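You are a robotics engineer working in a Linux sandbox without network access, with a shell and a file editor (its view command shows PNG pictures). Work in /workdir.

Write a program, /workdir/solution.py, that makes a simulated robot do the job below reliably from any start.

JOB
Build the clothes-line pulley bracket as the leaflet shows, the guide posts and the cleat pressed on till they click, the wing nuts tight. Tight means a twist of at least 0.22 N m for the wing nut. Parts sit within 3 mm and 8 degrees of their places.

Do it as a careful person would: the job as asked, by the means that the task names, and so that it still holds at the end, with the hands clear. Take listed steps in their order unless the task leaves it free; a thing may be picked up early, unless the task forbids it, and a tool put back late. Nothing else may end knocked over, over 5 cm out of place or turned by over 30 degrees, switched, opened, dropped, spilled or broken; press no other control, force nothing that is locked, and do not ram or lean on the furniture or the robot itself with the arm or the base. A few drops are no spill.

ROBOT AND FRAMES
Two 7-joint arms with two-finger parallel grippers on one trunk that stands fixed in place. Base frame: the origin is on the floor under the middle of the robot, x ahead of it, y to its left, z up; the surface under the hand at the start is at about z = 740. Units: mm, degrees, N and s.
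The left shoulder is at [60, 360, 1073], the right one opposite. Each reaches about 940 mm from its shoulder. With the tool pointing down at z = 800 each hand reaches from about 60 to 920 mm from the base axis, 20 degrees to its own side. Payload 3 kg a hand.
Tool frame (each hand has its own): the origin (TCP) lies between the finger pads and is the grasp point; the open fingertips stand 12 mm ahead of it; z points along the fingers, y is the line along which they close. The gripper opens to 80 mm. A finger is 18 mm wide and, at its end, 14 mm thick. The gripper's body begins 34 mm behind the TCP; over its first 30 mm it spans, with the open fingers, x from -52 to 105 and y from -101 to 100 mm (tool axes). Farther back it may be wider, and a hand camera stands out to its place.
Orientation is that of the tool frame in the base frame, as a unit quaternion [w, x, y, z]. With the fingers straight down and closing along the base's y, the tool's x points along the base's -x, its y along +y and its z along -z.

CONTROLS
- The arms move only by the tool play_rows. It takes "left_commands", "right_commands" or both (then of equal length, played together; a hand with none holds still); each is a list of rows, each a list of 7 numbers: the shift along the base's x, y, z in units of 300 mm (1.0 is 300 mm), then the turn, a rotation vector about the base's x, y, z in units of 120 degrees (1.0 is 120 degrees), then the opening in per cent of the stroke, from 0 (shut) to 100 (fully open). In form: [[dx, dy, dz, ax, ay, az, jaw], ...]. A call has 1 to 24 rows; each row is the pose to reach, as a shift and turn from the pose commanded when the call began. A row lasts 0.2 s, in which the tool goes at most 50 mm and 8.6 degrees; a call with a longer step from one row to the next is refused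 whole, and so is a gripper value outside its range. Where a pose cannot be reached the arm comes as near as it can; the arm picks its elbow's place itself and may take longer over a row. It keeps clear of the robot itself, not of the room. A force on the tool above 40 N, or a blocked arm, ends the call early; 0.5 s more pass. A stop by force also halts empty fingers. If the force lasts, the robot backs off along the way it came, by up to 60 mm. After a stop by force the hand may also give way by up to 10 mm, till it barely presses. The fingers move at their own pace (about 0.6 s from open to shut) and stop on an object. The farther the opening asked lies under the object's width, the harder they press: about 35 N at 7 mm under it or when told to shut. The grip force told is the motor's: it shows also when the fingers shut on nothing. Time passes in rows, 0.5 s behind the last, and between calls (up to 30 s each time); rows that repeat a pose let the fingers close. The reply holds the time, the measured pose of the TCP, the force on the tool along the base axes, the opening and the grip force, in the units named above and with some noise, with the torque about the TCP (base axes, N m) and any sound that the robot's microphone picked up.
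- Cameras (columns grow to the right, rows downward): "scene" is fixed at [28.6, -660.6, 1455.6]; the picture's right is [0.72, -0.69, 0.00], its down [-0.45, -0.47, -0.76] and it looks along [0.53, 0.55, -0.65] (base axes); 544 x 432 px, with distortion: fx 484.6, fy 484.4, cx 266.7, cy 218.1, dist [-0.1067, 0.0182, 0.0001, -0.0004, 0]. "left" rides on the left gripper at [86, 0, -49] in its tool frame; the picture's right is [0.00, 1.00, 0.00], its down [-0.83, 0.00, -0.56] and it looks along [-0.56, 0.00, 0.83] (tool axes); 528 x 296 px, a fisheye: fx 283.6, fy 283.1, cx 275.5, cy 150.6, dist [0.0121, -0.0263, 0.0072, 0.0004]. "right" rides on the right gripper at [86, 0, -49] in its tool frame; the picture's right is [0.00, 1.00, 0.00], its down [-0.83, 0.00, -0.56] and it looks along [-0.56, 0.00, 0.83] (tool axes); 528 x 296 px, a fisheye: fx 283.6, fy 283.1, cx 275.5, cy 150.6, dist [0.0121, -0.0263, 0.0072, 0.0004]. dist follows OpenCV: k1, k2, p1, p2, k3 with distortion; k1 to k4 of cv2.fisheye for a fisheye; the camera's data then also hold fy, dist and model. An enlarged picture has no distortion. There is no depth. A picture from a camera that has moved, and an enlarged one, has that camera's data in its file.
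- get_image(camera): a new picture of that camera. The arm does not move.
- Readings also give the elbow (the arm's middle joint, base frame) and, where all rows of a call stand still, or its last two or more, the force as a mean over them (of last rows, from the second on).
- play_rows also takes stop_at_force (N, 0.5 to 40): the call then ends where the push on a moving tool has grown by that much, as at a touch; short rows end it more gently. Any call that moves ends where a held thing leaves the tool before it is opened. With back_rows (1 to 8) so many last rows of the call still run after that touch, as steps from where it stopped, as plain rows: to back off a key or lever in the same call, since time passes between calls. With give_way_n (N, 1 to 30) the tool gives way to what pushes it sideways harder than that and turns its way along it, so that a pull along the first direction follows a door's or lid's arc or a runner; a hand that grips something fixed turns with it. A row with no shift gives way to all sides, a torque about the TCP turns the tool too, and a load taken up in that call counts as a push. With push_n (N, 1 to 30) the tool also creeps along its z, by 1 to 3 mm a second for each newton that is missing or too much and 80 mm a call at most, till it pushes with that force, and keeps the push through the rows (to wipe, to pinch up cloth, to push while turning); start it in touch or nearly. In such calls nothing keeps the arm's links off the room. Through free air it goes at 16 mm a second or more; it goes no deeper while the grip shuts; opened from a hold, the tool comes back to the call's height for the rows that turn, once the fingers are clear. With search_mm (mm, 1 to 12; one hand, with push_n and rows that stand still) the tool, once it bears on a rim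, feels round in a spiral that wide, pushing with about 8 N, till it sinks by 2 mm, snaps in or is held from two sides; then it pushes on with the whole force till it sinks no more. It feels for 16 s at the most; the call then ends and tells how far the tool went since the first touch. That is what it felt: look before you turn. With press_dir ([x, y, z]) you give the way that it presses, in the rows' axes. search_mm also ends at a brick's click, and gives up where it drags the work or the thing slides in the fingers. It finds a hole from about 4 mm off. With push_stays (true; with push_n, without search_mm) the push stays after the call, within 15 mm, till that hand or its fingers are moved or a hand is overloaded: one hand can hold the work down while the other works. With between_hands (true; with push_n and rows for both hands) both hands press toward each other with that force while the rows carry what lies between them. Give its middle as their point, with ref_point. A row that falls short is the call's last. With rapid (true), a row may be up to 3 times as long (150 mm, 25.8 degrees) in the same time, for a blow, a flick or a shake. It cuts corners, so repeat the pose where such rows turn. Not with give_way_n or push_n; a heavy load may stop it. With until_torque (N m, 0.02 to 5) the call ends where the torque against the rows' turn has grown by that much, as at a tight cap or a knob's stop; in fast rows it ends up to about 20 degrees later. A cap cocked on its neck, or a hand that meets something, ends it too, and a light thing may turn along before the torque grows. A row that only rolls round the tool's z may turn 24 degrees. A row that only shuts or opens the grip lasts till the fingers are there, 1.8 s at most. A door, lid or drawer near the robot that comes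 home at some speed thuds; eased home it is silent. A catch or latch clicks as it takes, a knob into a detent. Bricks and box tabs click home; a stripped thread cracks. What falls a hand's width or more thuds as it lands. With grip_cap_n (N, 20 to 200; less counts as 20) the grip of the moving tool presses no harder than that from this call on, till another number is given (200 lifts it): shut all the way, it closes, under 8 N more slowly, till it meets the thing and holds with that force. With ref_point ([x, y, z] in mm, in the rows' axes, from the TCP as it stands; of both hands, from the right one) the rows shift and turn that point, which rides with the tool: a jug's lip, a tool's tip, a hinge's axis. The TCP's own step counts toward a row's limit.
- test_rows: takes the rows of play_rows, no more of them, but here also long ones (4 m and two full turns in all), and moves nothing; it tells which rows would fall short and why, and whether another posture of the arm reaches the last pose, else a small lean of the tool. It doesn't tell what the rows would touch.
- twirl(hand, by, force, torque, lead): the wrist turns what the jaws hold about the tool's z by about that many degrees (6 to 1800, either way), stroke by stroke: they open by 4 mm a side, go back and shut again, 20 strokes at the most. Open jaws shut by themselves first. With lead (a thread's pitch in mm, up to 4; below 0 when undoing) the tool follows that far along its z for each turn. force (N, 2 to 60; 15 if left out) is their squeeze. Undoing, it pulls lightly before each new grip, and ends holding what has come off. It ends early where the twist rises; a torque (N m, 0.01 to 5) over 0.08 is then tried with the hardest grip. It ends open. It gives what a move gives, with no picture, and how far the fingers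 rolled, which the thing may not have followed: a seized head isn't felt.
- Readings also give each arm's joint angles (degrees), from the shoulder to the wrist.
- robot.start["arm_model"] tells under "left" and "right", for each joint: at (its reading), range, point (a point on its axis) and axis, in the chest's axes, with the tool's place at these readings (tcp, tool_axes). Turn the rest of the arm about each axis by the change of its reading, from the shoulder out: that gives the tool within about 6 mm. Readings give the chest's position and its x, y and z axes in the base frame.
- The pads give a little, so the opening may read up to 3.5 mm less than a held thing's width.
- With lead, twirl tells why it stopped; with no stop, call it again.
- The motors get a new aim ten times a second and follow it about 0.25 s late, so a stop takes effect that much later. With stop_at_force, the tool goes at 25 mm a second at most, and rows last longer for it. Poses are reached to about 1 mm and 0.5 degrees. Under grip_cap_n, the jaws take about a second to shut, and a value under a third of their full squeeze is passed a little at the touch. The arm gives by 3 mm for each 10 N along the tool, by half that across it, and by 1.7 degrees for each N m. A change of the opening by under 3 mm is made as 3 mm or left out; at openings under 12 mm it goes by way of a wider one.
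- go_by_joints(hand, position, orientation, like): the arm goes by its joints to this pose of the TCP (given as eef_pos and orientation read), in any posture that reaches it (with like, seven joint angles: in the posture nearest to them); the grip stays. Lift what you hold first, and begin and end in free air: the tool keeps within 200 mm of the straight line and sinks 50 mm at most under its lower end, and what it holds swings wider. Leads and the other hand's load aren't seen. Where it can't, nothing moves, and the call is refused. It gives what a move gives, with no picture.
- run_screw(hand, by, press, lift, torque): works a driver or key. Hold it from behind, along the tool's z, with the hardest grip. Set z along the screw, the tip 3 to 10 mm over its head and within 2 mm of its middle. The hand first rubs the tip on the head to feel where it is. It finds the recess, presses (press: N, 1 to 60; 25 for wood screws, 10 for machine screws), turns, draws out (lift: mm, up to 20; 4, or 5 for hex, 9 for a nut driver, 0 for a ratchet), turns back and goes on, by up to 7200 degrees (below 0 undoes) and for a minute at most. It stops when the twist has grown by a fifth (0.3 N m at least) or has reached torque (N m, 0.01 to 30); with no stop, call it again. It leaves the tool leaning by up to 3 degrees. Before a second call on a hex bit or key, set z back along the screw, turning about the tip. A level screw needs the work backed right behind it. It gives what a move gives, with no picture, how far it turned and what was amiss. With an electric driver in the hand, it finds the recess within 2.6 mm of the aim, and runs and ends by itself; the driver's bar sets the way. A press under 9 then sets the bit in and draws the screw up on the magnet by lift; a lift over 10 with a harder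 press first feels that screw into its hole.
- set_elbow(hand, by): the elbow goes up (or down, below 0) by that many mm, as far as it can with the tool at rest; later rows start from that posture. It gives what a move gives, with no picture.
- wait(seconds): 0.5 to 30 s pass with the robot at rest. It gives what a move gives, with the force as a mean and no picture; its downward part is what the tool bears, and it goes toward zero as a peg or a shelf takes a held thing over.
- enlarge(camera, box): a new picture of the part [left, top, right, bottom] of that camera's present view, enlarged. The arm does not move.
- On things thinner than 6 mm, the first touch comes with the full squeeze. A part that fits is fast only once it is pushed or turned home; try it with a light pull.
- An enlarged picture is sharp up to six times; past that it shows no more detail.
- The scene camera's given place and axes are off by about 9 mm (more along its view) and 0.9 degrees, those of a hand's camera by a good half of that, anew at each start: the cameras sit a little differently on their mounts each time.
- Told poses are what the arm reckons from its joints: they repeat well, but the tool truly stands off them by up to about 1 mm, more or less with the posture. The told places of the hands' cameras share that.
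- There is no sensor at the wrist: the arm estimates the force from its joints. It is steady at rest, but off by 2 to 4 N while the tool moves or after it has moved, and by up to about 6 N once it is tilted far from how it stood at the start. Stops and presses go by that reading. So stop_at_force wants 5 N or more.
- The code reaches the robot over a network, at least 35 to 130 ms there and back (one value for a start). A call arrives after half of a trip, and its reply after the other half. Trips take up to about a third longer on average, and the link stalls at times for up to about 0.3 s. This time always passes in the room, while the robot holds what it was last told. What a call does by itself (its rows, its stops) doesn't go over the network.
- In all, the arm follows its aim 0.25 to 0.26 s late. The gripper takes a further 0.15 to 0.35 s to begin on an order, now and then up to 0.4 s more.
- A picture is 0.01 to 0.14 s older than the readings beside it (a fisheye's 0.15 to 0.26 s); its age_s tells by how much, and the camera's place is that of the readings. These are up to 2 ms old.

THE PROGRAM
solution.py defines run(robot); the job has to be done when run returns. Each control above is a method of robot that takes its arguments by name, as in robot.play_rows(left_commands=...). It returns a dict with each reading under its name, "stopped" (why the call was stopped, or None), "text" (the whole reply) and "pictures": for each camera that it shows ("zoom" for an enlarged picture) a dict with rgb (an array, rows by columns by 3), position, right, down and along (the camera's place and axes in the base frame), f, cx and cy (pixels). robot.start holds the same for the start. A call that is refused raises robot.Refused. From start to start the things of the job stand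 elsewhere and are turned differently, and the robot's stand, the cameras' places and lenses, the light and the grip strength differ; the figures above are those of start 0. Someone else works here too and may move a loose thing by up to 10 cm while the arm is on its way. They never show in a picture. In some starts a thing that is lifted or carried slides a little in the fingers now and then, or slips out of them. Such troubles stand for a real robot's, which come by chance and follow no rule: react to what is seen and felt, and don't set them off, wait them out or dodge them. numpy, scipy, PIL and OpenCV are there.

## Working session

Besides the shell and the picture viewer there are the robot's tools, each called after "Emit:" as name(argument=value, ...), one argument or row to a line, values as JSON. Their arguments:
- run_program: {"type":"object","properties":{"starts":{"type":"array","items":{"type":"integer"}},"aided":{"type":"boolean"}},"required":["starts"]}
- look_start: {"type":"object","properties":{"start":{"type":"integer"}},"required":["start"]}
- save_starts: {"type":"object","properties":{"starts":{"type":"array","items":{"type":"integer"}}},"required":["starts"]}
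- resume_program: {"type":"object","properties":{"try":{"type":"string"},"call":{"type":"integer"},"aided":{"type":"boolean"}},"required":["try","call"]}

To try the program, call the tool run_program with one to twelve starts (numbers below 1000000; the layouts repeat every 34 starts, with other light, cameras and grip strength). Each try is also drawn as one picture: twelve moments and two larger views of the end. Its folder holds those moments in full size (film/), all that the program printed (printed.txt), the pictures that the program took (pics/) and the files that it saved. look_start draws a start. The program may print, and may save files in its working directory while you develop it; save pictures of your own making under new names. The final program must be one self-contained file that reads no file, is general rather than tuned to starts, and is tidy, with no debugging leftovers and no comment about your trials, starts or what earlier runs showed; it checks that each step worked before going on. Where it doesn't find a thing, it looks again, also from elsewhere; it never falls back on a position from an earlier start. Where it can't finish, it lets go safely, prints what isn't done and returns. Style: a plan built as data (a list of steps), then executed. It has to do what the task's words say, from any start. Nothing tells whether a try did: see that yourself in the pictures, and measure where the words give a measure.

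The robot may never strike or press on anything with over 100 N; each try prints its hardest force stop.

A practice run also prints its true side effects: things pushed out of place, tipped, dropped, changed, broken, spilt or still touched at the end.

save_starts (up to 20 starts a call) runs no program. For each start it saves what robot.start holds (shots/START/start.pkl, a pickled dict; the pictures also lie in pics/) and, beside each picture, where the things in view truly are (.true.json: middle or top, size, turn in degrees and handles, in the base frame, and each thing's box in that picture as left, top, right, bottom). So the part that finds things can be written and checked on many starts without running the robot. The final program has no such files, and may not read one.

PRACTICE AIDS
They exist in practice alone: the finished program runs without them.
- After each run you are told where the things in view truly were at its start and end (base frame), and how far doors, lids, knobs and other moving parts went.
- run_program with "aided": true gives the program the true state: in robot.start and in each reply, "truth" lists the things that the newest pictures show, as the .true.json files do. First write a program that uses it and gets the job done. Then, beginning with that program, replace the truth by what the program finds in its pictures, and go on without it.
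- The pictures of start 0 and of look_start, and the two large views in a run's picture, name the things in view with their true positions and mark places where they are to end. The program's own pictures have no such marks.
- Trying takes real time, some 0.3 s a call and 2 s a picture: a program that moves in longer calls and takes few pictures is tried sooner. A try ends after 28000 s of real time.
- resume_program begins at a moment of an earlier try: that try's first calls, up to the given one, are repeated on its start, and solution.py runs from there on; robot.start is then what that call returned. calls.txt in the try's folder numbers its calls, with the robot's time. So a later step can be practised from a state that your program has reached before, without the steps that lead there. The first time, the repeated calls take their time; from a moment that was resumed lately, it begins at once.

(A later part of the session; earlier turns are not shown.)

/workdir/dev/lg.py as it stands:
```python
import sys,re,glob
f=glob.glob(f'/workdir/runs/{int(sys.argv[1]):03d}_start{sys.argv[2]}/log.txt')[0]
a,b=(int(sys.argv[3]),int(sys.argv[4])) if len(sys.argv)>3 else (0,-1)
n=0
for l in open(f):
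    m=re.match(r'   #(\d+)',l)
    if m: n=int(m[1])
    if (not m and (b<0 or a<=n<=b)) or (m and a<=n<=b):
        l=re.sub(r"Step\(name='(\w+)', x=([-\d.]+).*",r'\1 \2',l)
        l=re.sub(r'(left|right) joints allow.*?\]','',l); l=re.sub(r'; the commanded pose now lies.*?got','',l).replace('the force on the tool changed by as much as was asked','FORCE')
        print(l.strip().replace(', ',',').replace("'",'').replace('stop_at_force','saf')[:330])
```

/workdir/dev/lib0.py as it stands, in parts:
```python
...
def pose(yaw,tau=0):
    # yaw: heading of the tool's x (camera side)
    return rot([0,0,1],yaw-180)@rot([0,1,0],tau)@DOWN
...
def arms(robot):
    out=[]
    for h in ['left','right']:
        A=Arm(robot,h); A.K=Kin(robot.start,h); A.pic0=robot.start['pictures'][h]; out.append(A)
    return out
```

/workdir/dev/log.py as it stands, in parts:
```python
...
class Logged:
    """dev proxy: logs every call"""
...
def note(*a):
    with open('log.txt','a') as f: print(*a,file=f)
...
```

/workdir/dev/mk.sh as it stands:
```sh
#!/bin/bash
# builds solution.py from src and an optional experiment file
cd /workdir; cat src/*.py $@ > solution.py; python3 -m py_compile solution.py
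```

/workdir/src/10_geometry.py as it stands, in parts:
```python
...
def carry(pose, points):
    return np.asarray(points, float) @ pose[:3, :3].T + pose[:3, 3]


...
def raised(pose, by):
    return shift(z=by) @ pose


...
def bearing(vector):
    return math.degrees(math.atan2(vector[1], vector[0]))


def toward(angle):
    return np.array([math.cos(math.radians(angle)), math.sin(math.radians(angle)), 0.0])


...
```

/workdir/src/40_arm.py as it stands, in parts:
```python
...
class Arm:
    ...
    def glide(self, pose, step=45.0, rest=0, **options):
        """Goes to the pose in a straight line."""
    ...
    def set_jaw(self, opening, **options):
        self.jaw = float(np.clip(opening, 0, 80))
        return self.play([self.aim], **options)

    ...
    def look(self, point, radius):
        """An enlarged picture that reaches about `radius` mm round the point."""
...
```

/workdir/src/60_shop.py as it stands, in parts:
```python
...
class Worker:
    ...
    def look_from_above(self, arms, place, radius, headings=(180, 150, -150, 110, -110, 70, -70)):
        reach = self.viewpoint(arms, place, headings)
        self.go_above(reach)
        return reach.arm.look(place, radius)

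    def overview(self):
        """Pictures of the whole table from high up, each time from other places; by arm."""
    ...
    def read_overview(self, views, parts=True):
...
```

View /workdir/dev/a.png

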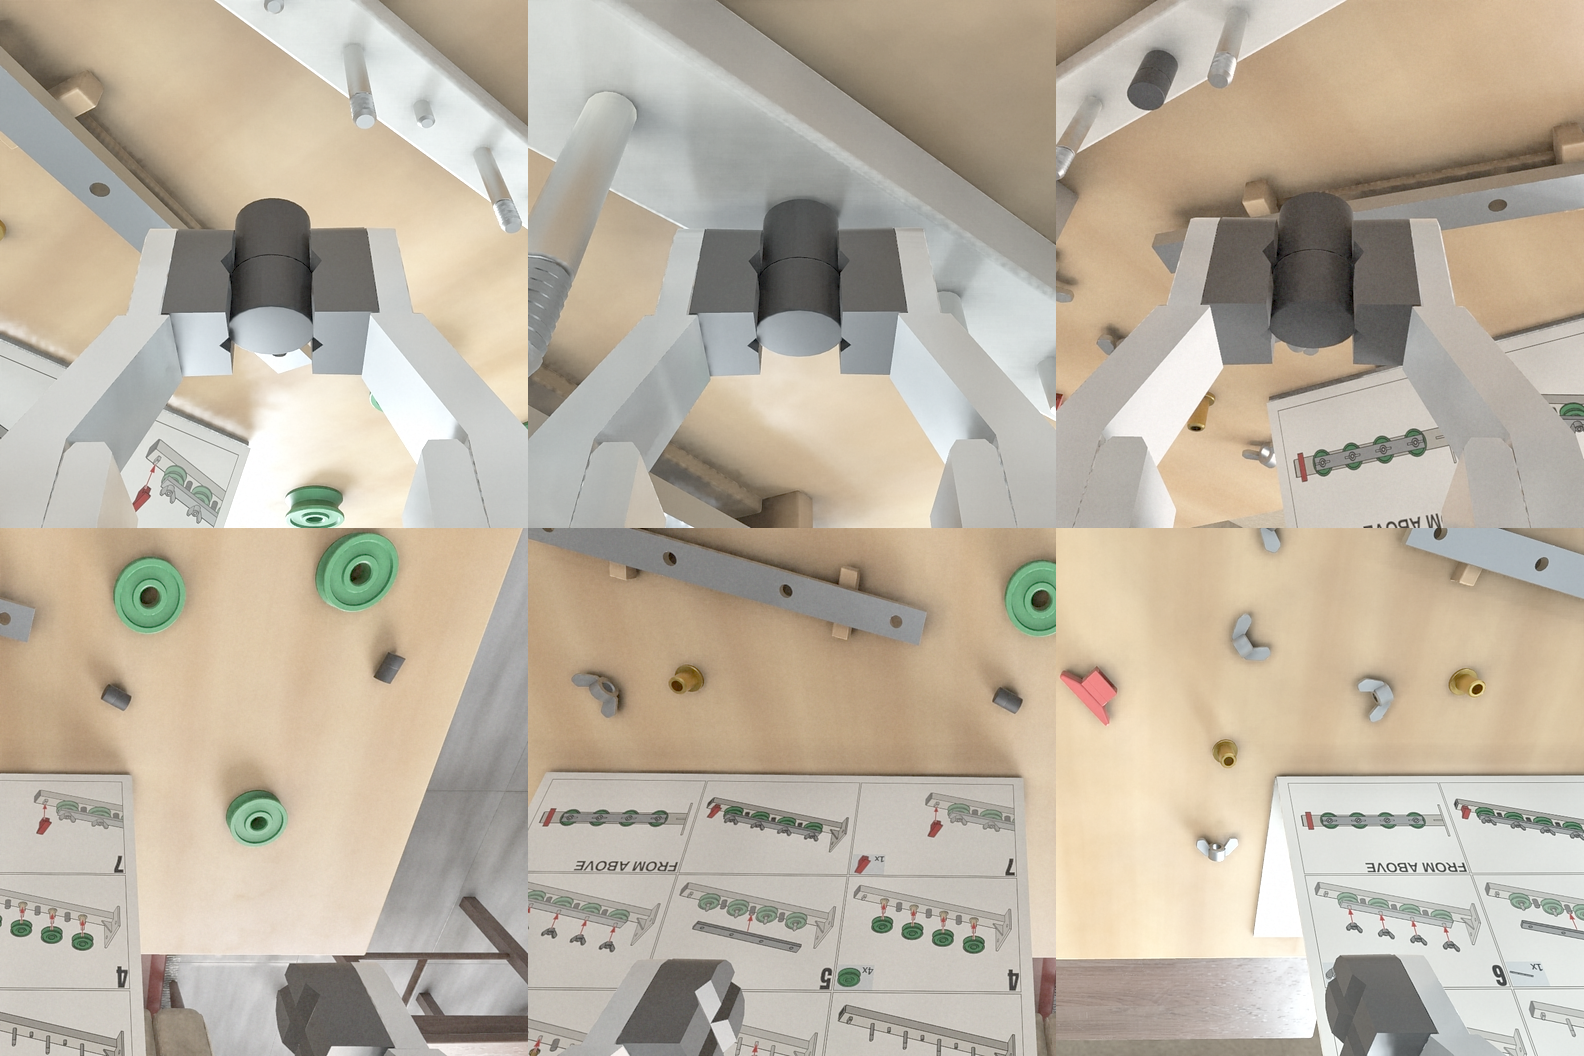

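```bash
cd /workdir; cat > dev/exp3.py <<'E'

def run(robot):
    print(robot.start.keys())
    robot=Logged(robot)
    def mv(rows,jaw,**k): return robot.play_rows(right_commands=[[0,0,z/300,0,0,0,jaw/.8] for z in rows],**k)
    mv([0]*10,0,push_n=30)
    mv([0]*3,0)
    mv([0],30); mv([20],30); r=mv([0],0)
    z=r['right_eef_pos'][2]
    mv([-2*k for k in range(1,10)],0,stop_at_force=7)
    robot.wait(seconds=.5)
    for k in range(12):
        r=mv([-1,-1],0)
        if r['stopped']: break
    mv([40],0)
    robot.enlarge(camera='right',box=[200,180,350,200])
E
bash dev/mk.sh dev/log.py dev/exp3.py
```

```text
(no output)
```

Emit:
resume_program(
  try="009_start3",
  call=83,
)

```text
start 3: the program ran to its end; ended at 146 s after 21 calls; force stops 0; side effects: line post1 is still touched; picture: runs/010_start3/film.png
truly, at the start (base frame, mm): pulley bracket arm middle [475.0, 138.0, 771.0], turned 94.0 degrees; keeper bar middle [618.0, 110.0, 758.0], turned -105.0 degrees; flanged bush middle [522.0, -150.0, 751.0], turned 107.0 degrees; line pulley middle [827.0, 445.0, 748.0], turned -147.0 degrees; flanged bush middle [759.0, -139.0, 751.0], turned -21.0 degrees; line pulley middle [617.0, 482.0, 748.0], turned -148.0 degrees; flanged bush middle [699.0, 53.0, 751.0], turned -85.0 degrees; line pulley middle [634.0, 333.0, 748.0], turned -165.0 degrees; flanged bush middle [477.0, -174.0, 751.0], turned -174.0 degrees; line pulley middle [427.0, 423.0, 748.0], turned 40.0 degrees; wing nut middle [856.0, -140.0, 748.0], turned -87.0 degrees; wing nut middle [663.0, -129.0, 748.0], turned -145.0 degrees; wing nut middle [579.0, -115.0, 748.0], turned 152.0 degrees; wing nut middle [709.0, -19.0, 748.0], turned 29.0 degrees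; guide post middle [542.0, 567.0, 747.0], turned -34.0 degrees; guide post middle [713.0, 312.0, 747.0], turned -28.0 degrees
truly, at the end (base frame, mm): pulley bracket arm middle [475.0, 136.0, 790.0], turned 93.0 degrees; keeper bar middle [618.0, 110.0, 758.0], turned -105.0 degrees; flanged bush middle [522.0, -150.0, 751.0], turned 107.0 degrees; line pulley middle [827.0, 445.0, 748.0], turned -147.0 degrees; flanged bush middle [759.0, -139.0, 751.0], turned -21.0 degrees; line pulley middle [617.0, 482.0, 748.0], turned -148.0 degrees; flanged bush middle [699.0, 53.0, 751.0], turned -85.0 degrees; line pulley middle [634.0, 333.0, 748.0], turned -165.0 degrees; flanged bush middle [477.0, -174.0, 751.0], turned -174.0 degrees; line pulley middle [427.0, 423.0, 748.0], turned 40.0 degrees; wing nut middle [856.0, -140.0, 748.0], turned -87.0 degrees; wing nut middle [663.0, -129.0, 748.0], turned -145.0 degrees; wing nut middle [579.0, -115.0, 748.0], turned 152.0 degrees; wing nut middle [709.0, -19.0, 748.0], turned 29.0 degrees; guide post middle [542.0, 567.0, 747.0], turned -34.0 degrees; guide post middle [479.0, 58.0, 798.0], turned 151.0 degrees
dict_keys(['stopped', 'text', 'time', 'left_eef_pos', 'left_orientation', 'left_force', 'left_mean force', 'left_moment', 'left_gripper_width', 'left_grip_force', 'left_joint angles', 'left_elbow', 'right_eef_pos', 'right_orientation', 'right_force', 'right_mean force', 'right_moment', 'right_gripper_width', 'right_grip_force', 'right_joint angles', 'right_elbow', "right joints allow a turn about the tool's z of", 'chest position', 'chest axes', 'pictures', 'arm_model'])
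```

```bash
cd /workdir; ls runs | tail -2; python3 dev/lg.py 10 '*' 0 100
```

```text
009_start3
010_start3
#1 125.8 r play10 {push_n: 30} p=[480.8,60.3,776.6] F=[-7.4,-7.3,29.7] M=-0.18 w=13.0 g=47.1  heard: snap
#2 127.0 r play3  p=[480.8,60.3,776.4] F=[-7.5,-7.3,29.6] M=-0.16 w=13.0 g=47.3
#3 129.3 r play1  p=[480.4,60.0,776.4] F=[0.4,0.3,1.2] M=-0.05 w=29.9 g=0.0
#4 130.1 r play1  p=[480.2,59.0,783.4] F=[0.1,0.5,-0.1] M=-0.03 w=29.9 g=0.0
#5 131.3 r play1  p=[480.0,59.1,783.4] F=[-0.2,0.9,0.2] M=-0.01 w=12.7 g=46.6
#6 132.5 r play9 {saf: 7} p=[480.0,59.0,783.4] F=[0.3,1.1,0.4] M=0.01 w=12.7 g=47.4 stopped in row 3 (right hand): FORCE
#7 133.5 r wait {seconds: 0.5} p=[480.0,59.0,783.4] F=[0.1,1.0,0.3] M=0.01 w=12.7 g=47.1
#8 134.5 r play2  p=[480.0,59.0,783.4] F=[-0.4,0.4,2.7] M=-0.04 w=12.7 g=46.9
#9 135.4 r play2  p=[480.1,59.1,783.4] F=[-0.8,-0.1,5.0] M=-0.03 w=12.7 g=46.6
#10 136.4 r play2  p=[480.2,59.2,783.4] F=[-1.4,-1.0,7.3] M=-0.01 w=12.7 g=47.1
#11 137.3 r play2  p=[480.3,59.2,783.4] F=[-2.5,-1.9,9.6] M=-0.01 w=12.8 g=47.3
#12 138.3 r play2  p=[480.3,59.3,783.4] F=[-2.9,-2.2,11.3] M=0.0 w=12.8 g=47.2
#13 139.3 r play2  p=[480.4,59.4,783.4] F=[-3.5,-3.0,13.5] M=0.0 w=12.8 g=46.8
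#14 140.2 r play2  p=[480.4,59.5,783.3] F=[-4.4,-3.7,16.1] M=-0.04 w=12.8 g=47.2
#15 141.2 r play2  p=[480.4,59.9,783.2] F=[-5.1,-4.6,18.2] M=0.02 w=12.8 g=47.1
#16 142.1 r play2  p=[480.5,60.0,783.2] F=[-5.7,-5.3,20.2] M=0.01 w=12.8 g=47.1
#17 143.1 r play2  p=[480.5,60.0,783.2] F=[-6.8,-6.2,22.4] M=-0.05 w=12.8 g=46.8
#18 144.1 r play2  p=[480.6,60.1,783.1] F=[-7.5,-7.1,24.6] M=-0.02 w=12.8 g=46.9
#19 145.0 r play2  p=[480.6,60.1,783.0] F=[-6.6,-5.7,26.0] M=0.01 w=12.8 g=46.7
#20 145.9 r play1  p=[480.0,59.4,809.8] F=[-0.3,-0.6,-8.0] M=-0.03 w=12.8 g=46.8
#21 zoom right
```

```bash
cd /workdir; cat > dev/exp4.py <<'E'

def run(robot):
    robot=Logged(robot); W=Worker(robot); world=W.world
    views=W.overview(); W.read_overview(views,parts=False)
    bar=world.loose[0]; bar.pose=raised(bar.pose,754-bar.pose[2,3]); note('BAR',bar.pose.tolist()); note('BRK',world.bracket.tolist())
    for arm in W.arms[::-1]:
        own = toward(bearing(bar.pose[:3, 0])) * np.sign(bar.pose[1, 0]) * arm.side
        def tag(t): note('TAG',arm.hand,t,robot.n,arm.width,arm.pose.tolist())
        for along, heading in ((-85, 180), (-60, -110), (85, -110), (85, 180), (85, 80)):
            headings = [arm.side * (heading + change) for change in (0, 20, -20, 40, -40, 70, -70)]
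            W.look_from_above([arm], bar.middle + along * own, 85, headings); tag('bar')
        for o in (80,40,14):
            arm.set_jaw(o); arm.look(carry(arm.pose,(0,0,3)),o/2+25); tag('fing')
        arm.set_jaw(80)
        x=40*np.sign(world.bracket[1,0])*arm.side
        for h in (180,110,-110):
            W.look_from_above([arm],carry(world.bracket,(x,0,35)),75,[h,h+20,h-20,180]); tag('brk')
            arm.glide(raised(arm.aim,-60),rest=1); arm.look(carry(world.bracket,(x,0,35)),60); tag('low')
E
bash dev/mk.sh dev/log.py dev/exp4.py
```

```text
(no output)
```

Emit:
run_program(
  starts=[0,2,3,12,15],
)

```text
start 0: the program ran to its end; ended at 92 s after 78 calls; force stops 0; side effects: none; picture: runs/011_start0/film.png
truly, at the start (base frame, mm): pulley bracket arm middle [492.0, -14.0, 771.0], turned -93.0 degrees; keeper bar middle [619.0, 44.0, 758.0], turned -106.0 degrees; flanged bush middle [405.0, -185.0, 751.0], turned -95.0 degrees; line pulley middle [723.0, 162.0, 748.0], turned 140.0 degrees; flanged bush middle [624.0, -189.0, 751.0], turned -86.0 degrees; line pulley middle [337.0, 192.0, 748.0], turned 87.0 degrees; flanged bush middle [797.0, -433.0, 751.0], turned -66.0 degrees; line pulley middle [653.0, 336.0, 748.0], turned -107.0 degrees; flanged bush middle [391.0, -375.0, 751.0], turned -71.0 degrees; line pulley middle [873.0, 294.0, 748.0], turned 84.0 degrees; wing nut middle [663.0, -358.0, 748.0], turned 154.0 degrees; wing nut middle [665.0, -151.0, 748.0], turned -180.0 degrees; wing nut middle [712.0, -240.0, 748.0], turned 169.0 degrees; wing nut middle [527.0, -379.0, 748.0], turned 92.0 degrees; guide post middle [459.0, 269.0, 747.0], turned -34.0 degrees; guide post middle [768.0,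 360.0, 747.0], turned 127.0 degrees
truly, at the end (base frame, mm): pulley bracket arm middle [492.0, -14.0, 771.0], turned -93.0 degrees; keeper bar middle [619.0, 44.0, 758.0], turned -106.0 degrees; flanged bush middle [405.0, -185.0, 751.0], turned -95.0 degrees; line pulley middle [723.0, 162.0, 748.0], turned 140.0 degrees; flanged bush middle [624.0, -189.0, 751.0], turned -86.0 degrees; line pulley middle [337.0, 192.0, 748.0], turned 87.0 degrees; flanged bush middle [797.0, -433.0, 751.0], turned -66.0 degrees; line pulley middle [653.0, 336.0, 748.0], turned -107.0 degrees; flanged bush middle [391.0, -375.0, 751.0], turned -71.0 degrees; line pulley middle [873.0, 294.0, 748.0], turned 84.0 degrees; wing nut middle [663.0, -358.0, 748.0], turned 154.0 degrees; wing nut middle [665.0, -151.0, 748.0], turned -180.0 degrees; wing nut middle [712.0, -240.0, 748.0], turned 169.0 degrees; wing nut middle [527.0, -379.0, 748.0], turned 92.0 degrees; guide post middle [459.0, 269.0, 747.0], turned -34.0 degrees; guide post middle [768.0, 360.0, 747.0], turned 127.0 degrees

start 2: the program ran to its end; ended at 88 s after 78 calls; force stops 0; side effects: none; picture: runs/011_start2/film.png
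truly, at the start (base frame, mm): pulley bracket arm middle [541.0, -72.0, 771.0], turned -87.0 degrees; keeper bar middle [661.0, -22.0, 758.0], turned -91.0 degrees; flanged bush middle [616.0, -339.0, 751.0], turned -158.0 degrees; line pulley middle [481.0, 234.0, 748.0], turned -110.0 degrees; flanged bush middle [402.0, -344.0, 751.0], turned -144.0 degrees; line pulley middle [592.0, 263.0, 748.0], turned 67.0 degrees; flanged bush middle [754.0, 31.0, 751.0], turned 94.0 degrees; line pulley middle [556.0, 383.0, 748.0], turned 118.0 degrees; flanged bush middle [680.0, -320.0, 751.0], turned 14.0 degrees; line pulley middle [849.0, 237.0, 748.0], turned -106.0 degrees; wing nut middle [756.0, -382.0, 748.0], turned 177.0 degrees; wing nut middle [851.0, -326.0, 748.0], turned 73.0 degrees; wing nut middle [746.0, -29.0, 748.0], turned 24.0 degrees; wing nut middle [671.0, -414.0, 748.0], turned -23.0 degrees; guide post middle [607.0, 198.0, 747.0], turned 169.0 degrees; guide post middle [736.0, 310.0, 747.0], turned -114.0 degrees
truly, at the end (base frame, mm): pulley bracket arm middle [541.0, -72.0, 771.0], turned -87.0 degrees; keeper bar middle [661.0, -22.0, 758.0], turned -91.0 degrees; flanged bush middle [616.0, -339.0, 751.0], turned -158.0 degrees; line pulley middle [481.0, 234.0, 748.0], turned -110.0 degrees; flanged bush middle [402.0, -344.0, 751.0], turned -144.0 degrees; line pulley middle [592.0, 263.0, 748.0], turned 67.0 degrees; flanged bush middle [754.0, 31.0, 751.0], turned 94.0 degrees; line pulley middle [556.0, 383.0, 748.0], turned 118.0 degrees; flanged bush middle [680.0, -320.0, 751.0], turned 14.0 degrees; line pulley middle [849.0, 237.0, 748.0], turned -106.0 degrees; wing nut middle [756.0, -382.0, 748.0], turned 177.0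 degrees; wing nut middle [851.0, -326.0, 748.0], turned 73.0 degrees; wing nut middle [746.0, -29.0, 748.0], turned 24.0 degrees; wing nut middle [671.0, -414.0, 748.0], turned -23.0 degrees; guide post middle [607.0, 198.0, 747.0], turned 169.0 degrees; guide post middle [736.0, 310.0, 747.0], turned -114.0 degrees

start 3: the program ran to its end; ended at 88 s after 78 calls; force stops 0; side effects: none; picture: runs/011_start3/film.png
truly, at the start (base frame, mm): pulley bracket arm middle [475.0, 138.0, 771.0], turned 94.0 degrees; keeper bar middle [618.0, 110.0, 758.0], turned -105.0 degrees; flanged bush middle [522.0, -150.0, 751.0], turned 107.0 degrees; line pulley middle [827.0, 445.0, 748.0], turned -147.0 degrees; flanged bush middle [759.0, -139.0, 751.0], turned -21.0 degrees; line pulley middle [617.0, 482.0, 748.0], turned -148.0 degrees; flanged bush middle [699.0, 53.0, 751.0], turned -85.0 degrees; line pulley middle [634.0, 333.0, 748.0], turned -165.0 degrees; flanged bush middle [477.0, -174.0, 751.0], turned -174.0 degrees; line pulley middle [427.0, 423.0, 748.0], turned 40.0 degrees; wing nut middle [856.0, -140.0, 748.0], turned -87.0 degrees; wing nut middle [663.0, -129.0, 748.0], turned -145.0 degrees; wing nut middle [579.0, -115.0, 748.0], turned 152.0 degrees; wing nut middle [709.0, -19.0, 748.0], turned 29.0 degrees; guide post middle [542.0, 567.0, 747.0], turned -34.0 degrees; guide post middle [713.0, 312.0, 747.0], turned -28.0 degrees
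truly, at the end (base frame, mm): pulley bracket arm middle [475.0, 138.0, 771.0], turned 94.0 degrees; keeper bar middle [618.0, 110.0, 758.0], turned -105.0 degrees; flanged bush middle [522.0, -150.0, 751.0], turned 107.0 degrees; line pulley middle [827.0, 445.0, 748.0], turned -147.0 degrees; flanged bush middle [759.0, -139.0, 751.0], turned -21.0 degrees; line pulley middle [617.0, 482.0, 748.0], turned -148.0 degrees; flanged bush middle [699.0, 53.0, 751.0], turned -85.0 degrees; line pulley middle [634.0, 333.0, 748.0], turned -165.0 degrees; flanged bush middle [477.0, -174.0, 751.0], turned -174.0 degrees; line pulley middle [427.0, 423.0, 748.0], turned 40.0 degrees; wing nut middle [856.0, -140.0, 748.0], turned -87.0 degrees; wing nut middle [663.0, -129.0, 748.0], turned -145.0 degrees; wing nut middle [579.0, -115.0, 748.0], turned 152.0 degrees; wing nut middle [709.0, -19.0, 748.0], turned 29.0 degrees; guide post middle [542.0, 567.0, 747.0], turned -34.0 degrees; guide post middle [713.0, 312.0, 747.0], turned -28.0 degrees

start 12: the program ran to its end; ended at 91 s after 78 calls; force stops 0; side effects: none; picture: runs/011_start12/film.png
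truly, at the start (base frame, mm): pulley bracket arm middle [591.0, -31.0, 771.0], turned -94.0 degrees; keeper bar middle [702.0, 19.0, 758.0], turned -90.0 degrees; flanged bush middle [366.0, -126.0, 751.0], turned -52.0 degrees; line pulley middle [771.0, 272.0, 748.0], turned 20.0 degrees; flanged bush middle [639.0, -385.0, 751.0], turned -77.0 degrees; line pulley middle [732.0, 363.0, 748.0], turned 179.0 degrees; flanged bush middle [804.0, -27.0, 751.0], turned -107.0 degrees; line pulley middle [809.0, 414.0, 748.0], turned 66.0 degrees; flanged bush middle [521.0, -339.0, 751.0], turned -124.0 degrees; line pulley middle [514.0, 220.0, 748.0], turned 76.0 degrees; wing nut middle [814.0, -321.0, 748.0], turned 179.0 degrees; wing nut middle [898.0, -390.0, 748.0], turned -90.0 degrees; wing nut middle [765.0, -263.0, 748.0], turned 56.0 degrees; wing nut middle [719.0, -185.0, 748.0], turned -8.0 degrees; guide post middle [760.0, -108.0, 747.0], turned 175.0 degrees; guide post middle [579.0, 204.0, 747.0], turned 116.0 degrees
truly, at the end (base frame, mm): pulley bracket arm middle [591.0, -31.0, 771.0], turned -94.0 degrees; keeper bar middle [702.0, 19.0, 758.0], turned -90.0 degrees; flanged bush middle [366.0, -126.0, 751.0], turned -52.0 degrees; line pulley middle [771.0, 272.0, 748.0], turned 20.0 degrees; flanged bush middle [639.0, -385.0, 751.0], turned -77.0 degrees; line pulley middle [732.0, 363.0, 748.0], turned 179.0 degrees; flanged bush middle [804.0, -27.0, 751.0], turned -107.0 degrees; line pulley middle [809.0, 414.0, 748.0], turned 66.0 degrees; flanged bush middle [521.0, -339.0, 751.0], turned -124.0 degrees; line pulley middle [514.0, 220.0, 748.0], turned 76.0 degrees; wing nut middle [814.0, -321.0, 748.0], turned 179.0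 degrees; wing nut middle [898.0, -390.0, 748.0], turned -90.0 degrees; wing nut middle [765.0, -263.0, 748.0], turned 56.0 degrees; wing nut middle [719.0, -185.0, 748.0], turned -8.0 degrees; guide post middle [760.0, -108.0, 747.0], turned 175.0 degrees; guide post middle [579.0, 204.0, 747.0], turned 116.0 degrees

start 15: the program ran to its end; ended at 90 s after 78 calls; force stops 0; side effects: none; picture: runs/011_start15/film.png
truly, at the start (base frame, mm): pulley bracket arm middle [420.0, 70.0, 771.0], turned 77.0 degrees; keeper bar middle [658.0, 60.0, 758.0], turned -86.0 degrees; flanged bush middle [750.0, 114.0, 751.0], turned -137.0 degrees; line pulley middle [646.0, 247.0, 748.0], turned -174.0 degrees; flanged bush middle [482.0, -292.0, 751.0], turned 150.0 degrees; line pulley middle [569.0, 202.0, 748.0], turned 162.0 degrees; flanged bush middle [581.0, -274.0, 751.0], turned 178.0 degrees; line pulley middle [415.0, 416.0, 748.0], turned -56.0 degrees; flanged bush middle [527.0, -220.0, 751.0], turned 64.0 degrees; line pulley middle [650.0, 466.0, 748.0], turned -146.0 degrees; wing nut middle [635.0, -282.0, 748.0], turned 39.0 degrees; wing nut middle [571.0, 9.0, 748.0], turned -24.0 degrees; wing nut middle [672.0, -168.0, 748.0], turned 141.0 degrees; wing nut middle [739.0, -288.0, 748.0], turned -167.0 degrees; guide post middle [611.0, 347.0, 747.0], turned 64.0 degrees; guide post middle [552.0, 58.0, 747.0], turned -49.0 degrees
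truly, at the end (base frame, mm): pulley bracket arm middle [420.0, 70.0, 771.0], turned 77.0 degrees; keeper bar middle [658.0, 60.0, 758.0], turned -86.0 degrees; flanged bush middle [750.0, 114.0, 751.0], turned -137.0 degrees; line pulley middle [646.0, 247.0, 748.0], turned -174.0 degrees; flanged bush middle [482.0, -292.0, 751.0], turned 150.0 degrees; line pulley middle [569.0, 202.0, 748.0], turned 162.0 degrees; flanged bush middle [581.0, -274.0, 751.0], turned 178.0 degrees; line pulley middle [415.0, 416.0, 748.0], turned -56.0 degrees; flanged bush middle [527.0, -220.0, 751.0], turned 64.0 degrees; line pulley middle [650.0, 466.0, 748.0], turned -146.0 degrees; wing nut middle [635.0, -282.0, 748.0], turned 39.0 degrees; wing nut middle [571.0, 9.0, 748.0], turned -24.0 degrees; wing nut middle [672.0, -168.0, 748.0], turned 141.0 degrees; wing nut middle [739.0, -288.0, 748.0], turned -167.0 degrees; guide post middle [611.0, 347.0, 747.0], turned 64.0 degrees; guide post middle [552.0, 58.0, 747.0], turned -49.0 degrees
```

```bash
cd /workdir && ls && wc -l src/*.py dev/*.py && cat src/10_geometry.py src/20_shapes.py
```

```text
__pycache__
dev
pics
runs
shots
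solution.py
src
start0
   160 src/10_geometry.py
   151 src/20_shapes.py
   195 src/30_vision.py
   216 src/35_finding.py
   135 src/40_arm.py
   224 src/50_world.py
   287 src/60_shop.py
    46 src/70_fitting.py
    40 dev/base0.py
    23 dev/c1.py
    26 dev/exp1.py
    38 dev/exp2.py
    16 dev/exp3.py
    18 dev/exp4.py
    26 dev/f1.py
    25 dev/f2.py
    12 dev/f3.py
    21 dev/k1.py
    17 dev/k2.py
    30 dev/kin0.py
    11 dev/lg.py
    25 dev/lib.py
    96 dev/lib0.py
    26 dev/log.py
    22 dev/m1.py
     7 dev/m2.py
    56 dev/meas.py
    14 dev/mont.py
    44 dev/pf.py
    20 dev/t1.py
    25 dev/t2.py
    22 dev/t3.py
    17 dev/truth.py
  2091 total
import math
from dataclasses import dataclass
from functools import cached_property, lru_cache

import cv2
import numpy as np
from scipy.optimize import least_squares
from scipy.spatial import ConvexHull
from scipy.spatial.transform import Rotation

TABLE = 740.0
EX, EY, EZ = np.eye(3)


class Trouble(Exception):
    """One attempt at a step went wrong."""


# ---------------------------------------------------------------- poses (4 x 4, mm and degrees)

def shift(x=0.0, y=0.0, z=0.0):
    pose = np.eye(4)
    pose[:3, 3] = x, y, z
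    return pose


def turn(x=0.0, y=0.0, z=0.0):
    """A turn by a rotation vector."""
    pose = np.eye(4)
    pose[:3, :3] = cv2.Rodrigues(np.radians([x, y, z]))[0]
    return pose


def inverse(pose):
    back = np.eye(4)
    back[:3, :3] = pose[:3, :3].T
    back[:3, 3] = -pose[:3, :3].T @ pose[:3, 3]
    return back


def carry(pose, points):
    return np.asarray(points, float) @ pose[:3, :3].T + pose[:3, 3]


def place_of(pose):
    return pose[:3, 3].copy()


def moved_to(pose, place):
    return shift(*(place - place_of(pose))) @ pose


def raised(pose, by):
    return shift(z=by) @ pose


def apart(one, other):
    """The level distance between two poses."""
    return length(one[:2, 3] - other[:2, 3])


def lean_of(pose):
    """The angle between the pose's z and the vertical."""
    return math.degrees(math.acos(np.clip(pose[2, 2], -1, 1)))


def turn_between(old, new):
    return Rotation.from_matrix(new[:3, :3] @ old[:3, :3].T).as_rotvec(degrees=True)


def nudged(pose, change):
    """The pose shifted by change[:3] and turned about its own origin by change[3:6]."""
    return moved_to(turn(*change[3:6]) @ pose, place_of(pose) + change[:3])


def length(vector):
    return float(np.linalg.norm(vector))


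def bearing(vector):
    return math.degrees(math.atan2(vector[1], vector[0]))


def toward(angle):
    return np.array([math.cos(math.radians(angle)), math.sin(math.radians(angle)), 0.0])


def wrapped(angle, period=360.0):
    return (angle + period / 2) % period - period / 2


def tool_pose(place, heading, tilt=0.0):
    """Fingers down, the camera's side facing `heading`; a positive tilt raises the camera."""
    return shift(*place) @ turn(z=heading) @ turn(y=-tilt) @ np.diag([1.0, -1.0, -1.0, 1.0])


# ---------------------------------------------------------------- arm kinematics

class Kinematics:
    def __init__(self, model, chest):
        self.zero = np.array(model["at"], float)
        self.low, self.high = np.array(model["range"], float).T
        self.points = carry(chest, model["point"])
        axes = np.array(model["axis"], float) @ chest[:3, :3].T
        self.axes = axes / np.linalg.norm(axes, axis=1, keepdims=True)
        tool = shift(*model["tcp"])
        tool[:3, :3] = Rotation.from_matrix(np.array(model["tool_axes"]).T).as_matrix()
        self.tool = chest @ tool
        self.shoulder = self.points[0]

    def forward(self, joints):
        """The tool's pose, and each joint's place and axis."""
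        turns = Rotation.from_rotvec(self.axes * (joints - self.zero)[:, None], degrees=True).as_matrix()
        steps = np.tile(np.eye(4), (7, 1, 1))
        steps[:, :3, :3] = turns
        steps[:, :3, 3] = self.points - np.einsum("ijk,ik->ij", turns, self.points)
        for index in range(1, 7):
            steps[index] = steps[index - 1] @ steps[index]
        points = np.einsum("ijk,ik->ij", steps[:, :3, :3], self.points) + steps[:, :3, 3]
        return steps[6] @ self.tool, points, np.einsum("ijk,ik->ij", steps[:, :3, :3], self.axes)

    def solve(self, pose, seed, relax=True):
        """Joint angles for the pose, starting from seed; None when it is out of reach."""
        joints = np.array(seed, float)
        middle, half = (self.high + self.low) / 2, (self.high - self.low) / 2
        for count in range(30):
            tool, points, axes = self.forward(joints)
            error = np.r_[(pose[:3, 3] - tool[:3, 3]) / 200, np.radians(turn_between(tool, pose))]
            relaxing = relax and count < 14
            if length(error) < 1e-3 and not relaxing:
                return joints
            jacobian = np.vstack([np.cross(axes, tool[:3, 3] - points).T / 200, axes.T])
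            back = jacobian.T @ np.linalg.inv(jacobian @ jacobian.T + 1e-3 * np.eye(6))
            change = back @ error
            if relaxing:
                used = (joints - middle) / half
                pull = -0.8 * used ** 5
                pull[[2, 4]] -= used[[2, 4]] * (0.5, 0.1)
                change += pull - back @ (jacobian @ pull)
            change *= min(1.0, 0.5 / max(np.abs(change).max(), 1e-9))
            joints = np.clip(joints + np.degrees(change), self.low + 7, self.high - 7)
        return None

    def strain(self, joints):
        """Small for an easy posture: far from the limits, elbow up and not stretched."""
        margin = np.minimum(joints - self.low, self.high - joints)
        stretch = max(0.0, 60 - joints[3]) + max(0.0, 20 - abs(joints[5]))
        return float(np.maximum(0, 30 - margin).sum() + stretch + 0.5 * abs(joints[2]) + 0.1 * abs(joints[4]))

    def posture(self, pose):
        """The easiest joint angles for the pose, or None."""
        wrist = place_of(pose) - 207 * pose[:3, 2]
        if length(wrist - self.shoulder) > 800:
            return None
        sense = np.sign(self.axes[0, 2])
        swing = bearing(wrist - self.shoulder)
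        roll = sense * (swing + 180 - bearing(pose[:3, 0]))
        rolls = [r for r in (wrapped(roll) - 360, wrapped(roll)) if self.low[6] - 60 < r < self.high[6] + 60]
        found = [self.solve(pose, [sense * swing, 35, 0, 105, 0, 50, r]) for r in rolls]
        return min((joints for joints in found if joints is not None), key=self.strain, default=None)


# ---------------------------------------------------------------- shapes

def box(xs, ys, zs):
    return np.array([(x, y, z) for x in xs for y in ys for z in zs], float)


def ring(radius, z, x=0.0, sides=32):
    angles = np.arange(sides) * 2 * math.pi / sides
    return np.c_[x + radius * np.cos(angles), radius * np.sin(angles), np.full(sides, float(z))]


def lathe(*profile, x=0.0, sides=32):
    return np.vstack([ring(radius, z, x, sides) for radius, z in profile])


def slab(outline, thickness):
    return np.array([(x, side * thickness / 2, z) for x, z in outline for side in (-1, 1)], float)


class Shape:
    """Convex pieces and the mouths of their holes, as points along every edge."""

    def __init__(self, pieces, mouths=(), spacing=1.0):
        self.pieces = pieces
        self.corners = np.vstack(pieces)
        self.faces = []
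        rows = []
        for index, corners in enumerate(pieces):
            hull = ConvexHull(corners)
            self.faces.append(np.unique(hull.equations.round(5), axis=0))
            for face, neighbours in enumerate(hull.neighbors):
                for other in neighbours[neighbours > face]:
                    sides = hull.equations[[face, other], :3]
                    if sides[0] @ sides[1] < 0.9999:
                        ends = corners[np.intersect1d(hull.simplices[face], hull.simplices[other])]
                        rows += self._along(*ends, sides, index, sides[0] @ sides[1] < 0.5, spacing)
        for loop, up in mouths:
            for start, end in zip(loop, np.roll(loop, 1, axis=0)):
                rows += self._along(start, end, [up * EZ, up * EZ], -1, True, spacing)
        points, tangents, sides, owners, sharp, weights = (np.array(column) for column in zip(*rows))
        keep = np.ones(len(points), bool)
        for index, faces in enumerate(self.faces):
            buried = (points @ faces[:, :3].T + faces[:, 3]).max(1) < 0.05
            keep &= ~buried | (owners == index) | (owners < 0)
        self.points, self.tangents, self.sides = points[keep], tangents[keep], sides[keep]
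        self.sharp, self.weights = sharp[keep], weights[keep]

    @staticmethod
    def _along(start, end, sides, owner, sharp, spacing):
        span = length(end - start)
        count = max(1, round(span / spacing))
        return [(start + (end - start) * (k + 0.5) / count, (end - start) / span, sides, owner, sharp,
                 span / count / spacing) for k in range(count)]

    def hides(self, points, eye):
        hidden = np.zeros(len(points), bool)
        for faces in self.faces:
            depth = points @ faces[:, :3].T + faces[:, 3] + 0.1
            rate = (eye - points) @ faces[:, :3].T
            crossing = -depth / np.where(np.abs(rate) < 1e-9, 1e-9, rate)
            enters = np.where(rate < 0, crossing, 0).max(1)
            hidden |= np.maximum(enters, 0) < np.where(rate >= 0, crossing, 1).min(1)
        return hidden

    def edges(self, eye):
        """Points, tangents and weights of the edges seen from `eye`; creases count less than outlines."""
        facing = np.einsum("ijk,ik->ij", self.sides, eye - self.points) > 0
        outline = facing[:, 0] != facing[:, 1]
        seen = np.flatnonzero(outline | (facing[:, 0] & self.sharp))
        seen = seen[~self.hides(self.points[seen], eye)]
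        return self.points[seen], self.tangents[seen], self.weights[seen] * np.where(outline[seen], 1.0, 0.4)


# The bracket's frame: origin on the table under the middle peg, x toward the free end.
DECK, PEG_TOP, STUD_TOP, TONGUE_TOP = 19.5, 30.5, 61.2, 29.0
PEGS, STUDS, TONGUE = (-80.0, 0.0, 80.0), (-120.0, -40.0, 40.0, 120.0), 176.0
WING = [(7, 1.9), (10.4, 1.9), (19.7, 13.3), (19.7, 17), (18.3, 20.2), (16.5, 21), (12.8, 21), (7, 11.6)]
HORN = [(12, 16), (27.6, 22.2), (27.6, 25.5)]


def mirrored(outline):
    return [(-x, z) for x, z in outline]


SHAPES = {
    "post": Shape([lathe((7, 0), (7, 20.6), (6.6, 21))]),
    "bush": Shape([lathe((11, 0), (11, 2.2), (10.5, 2.7)), lathe((7, 2.7), (7, 20.6), (5.9, 22))],
                  [(ring(4.35, 22), 1)]),
    "pulley": Shape([lathe((25.9, 0), (25.9, 2.7), (20, 8.5)), lathe((20, 8.5), (25.9, 14.3), (25.9, 16.9))],
                    [(ring(radius, z), up) for radius in (8.5, 22.1) for z, up in ((17, 1), (-0.1, -1))], 1.5),
    "bar": Shape([box((-140, 140), (-12.5, 12.5), (0, 8))], [(ring(4.65, 8, x, 16), 1) for x in STUDS], 1.5),
    "nut": Shape([lathe((8.4, 0), (8.4, 10.3), (7.6, 11.1)), slab(WING, 3.7), slab(mirrored(WING), 3.7)],
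                 [(ring(4.1, 11.1), 1), (ring(5.1, 0), -1)]),
    "cleat": Shape([box((-12.5, 12.5), (-7.5, 7.5), (0, 16)), slab(HORN + mirrored(HORN), 12.8)]),
    "bracket": Shape([
        np.vstack([box((-195, 195), (-17.5, 17.5), (0.7, DECK - 0.7)), box((-195, 195), (-16.8, 16.8), (0, DECK))]),
        box((195, 198), (-17, 17), (0.5, DECK - 0.5)),
        box((-200, -195), (-50, 50), (0, 62)),
        slab([(-195, DECK), (-172, DECK), (-195, 47)], 4),
        shift(TONGUE)[:3, 3] + slab([(3.6, DECK), (3.6, 27), (2.5, TONGUE_TOP), (-2.5, TONGUE_TOP), (-3.6, 27),
                                     (-3.6, DECK)], 16),
        *[lathe((3.4, DECK), (3.4, PEG_TOP - 1), (2.5, PEG_TOP), x=x, sides=16) for x in PEGS],
        *[lathe((3.9, DECK), (3.9, STUD_TOP - 1.3), (2.8, STUD_TOP), x=x, sides=16) for x in STUDS],
    ], spacing=1.5),
    "rest": Shape([box((x - 6, x + 6), (-24, 24), (0, 14)) for x in (-80, 80)], spacing=5),
    "leaflet": Shape([slab([(0, 0), (0, 2), (160, 300), (163, 299), (4, 0)], 417)], spacing=6),
}


@dataclass(frozen=True)
class Kind:
    """A sort of loose part; its frame is the one that it has when fitted, z up from its foot."""
    colour: str
    rests: tuple            # turns from upright in which it can lie still
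    widths: tuple           # between the pads along its x, y and z; None where it cannot be gripped
    round: bool
    waists: tuple           # where along z the pads take it: upright, and lying
    steady: float           # it rights itself when let go at this lean


UP, SIDE, OVER = (0, 0, 0), (90, 0, 0), (180, 0, 0)
KINDS = {
    "post": Kind("grey", (UP, SIDE), (14, 14, 21), True, (14, 19), 16),
    "bush": Kind("brass", (UP, (101, 0, 0), OVER), (14, 14, 23), True, (14.5, 20), 30),
    "pulley": Kind("green", (UP, SIDE), (52, 52, 17), True, (9, 14), 35),
    "bar": Kind("grey", (UP,), (None, 25, None), False, (6, 6), 0),
    "nut": Kind("grey", (UP, SIDE, (120, 0, 0), OVER), (39.5, None, 15.5), False, (16, 19.5), 22),
    "cleat": Kind("red", (UP, SIDE, OVER), (55, None, 25.5), False, (25, 25), 15),
}


def on_table(name, pose):
    """The pose let down till the shape touches the table."""
    return raised(pose, TABLE - carry(pose, SHAPES[name].corners)[:, 2].min())


def middle_of(name, pose):
    return carry(pose, (SHAPES[name].corners.min(0) + SHAPES[name].corners.max(0)) / 2)


def resting_poses(name, place, step):
    """Every way in which the part can lie with its middle over the place."""
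    kind, poses = KINDS[name], []
    for rest in kind.rests:
        span = 360 if rest not in (UP, OVER) else step if kind.round else 180
        for yaw in range(0, span, step):
            pose = turn(z=yaw) @ turn(*rest)
            poses.append(on_table(name, shift(*(place - middle_of(name, pose))) @ pose))
    return poses
```

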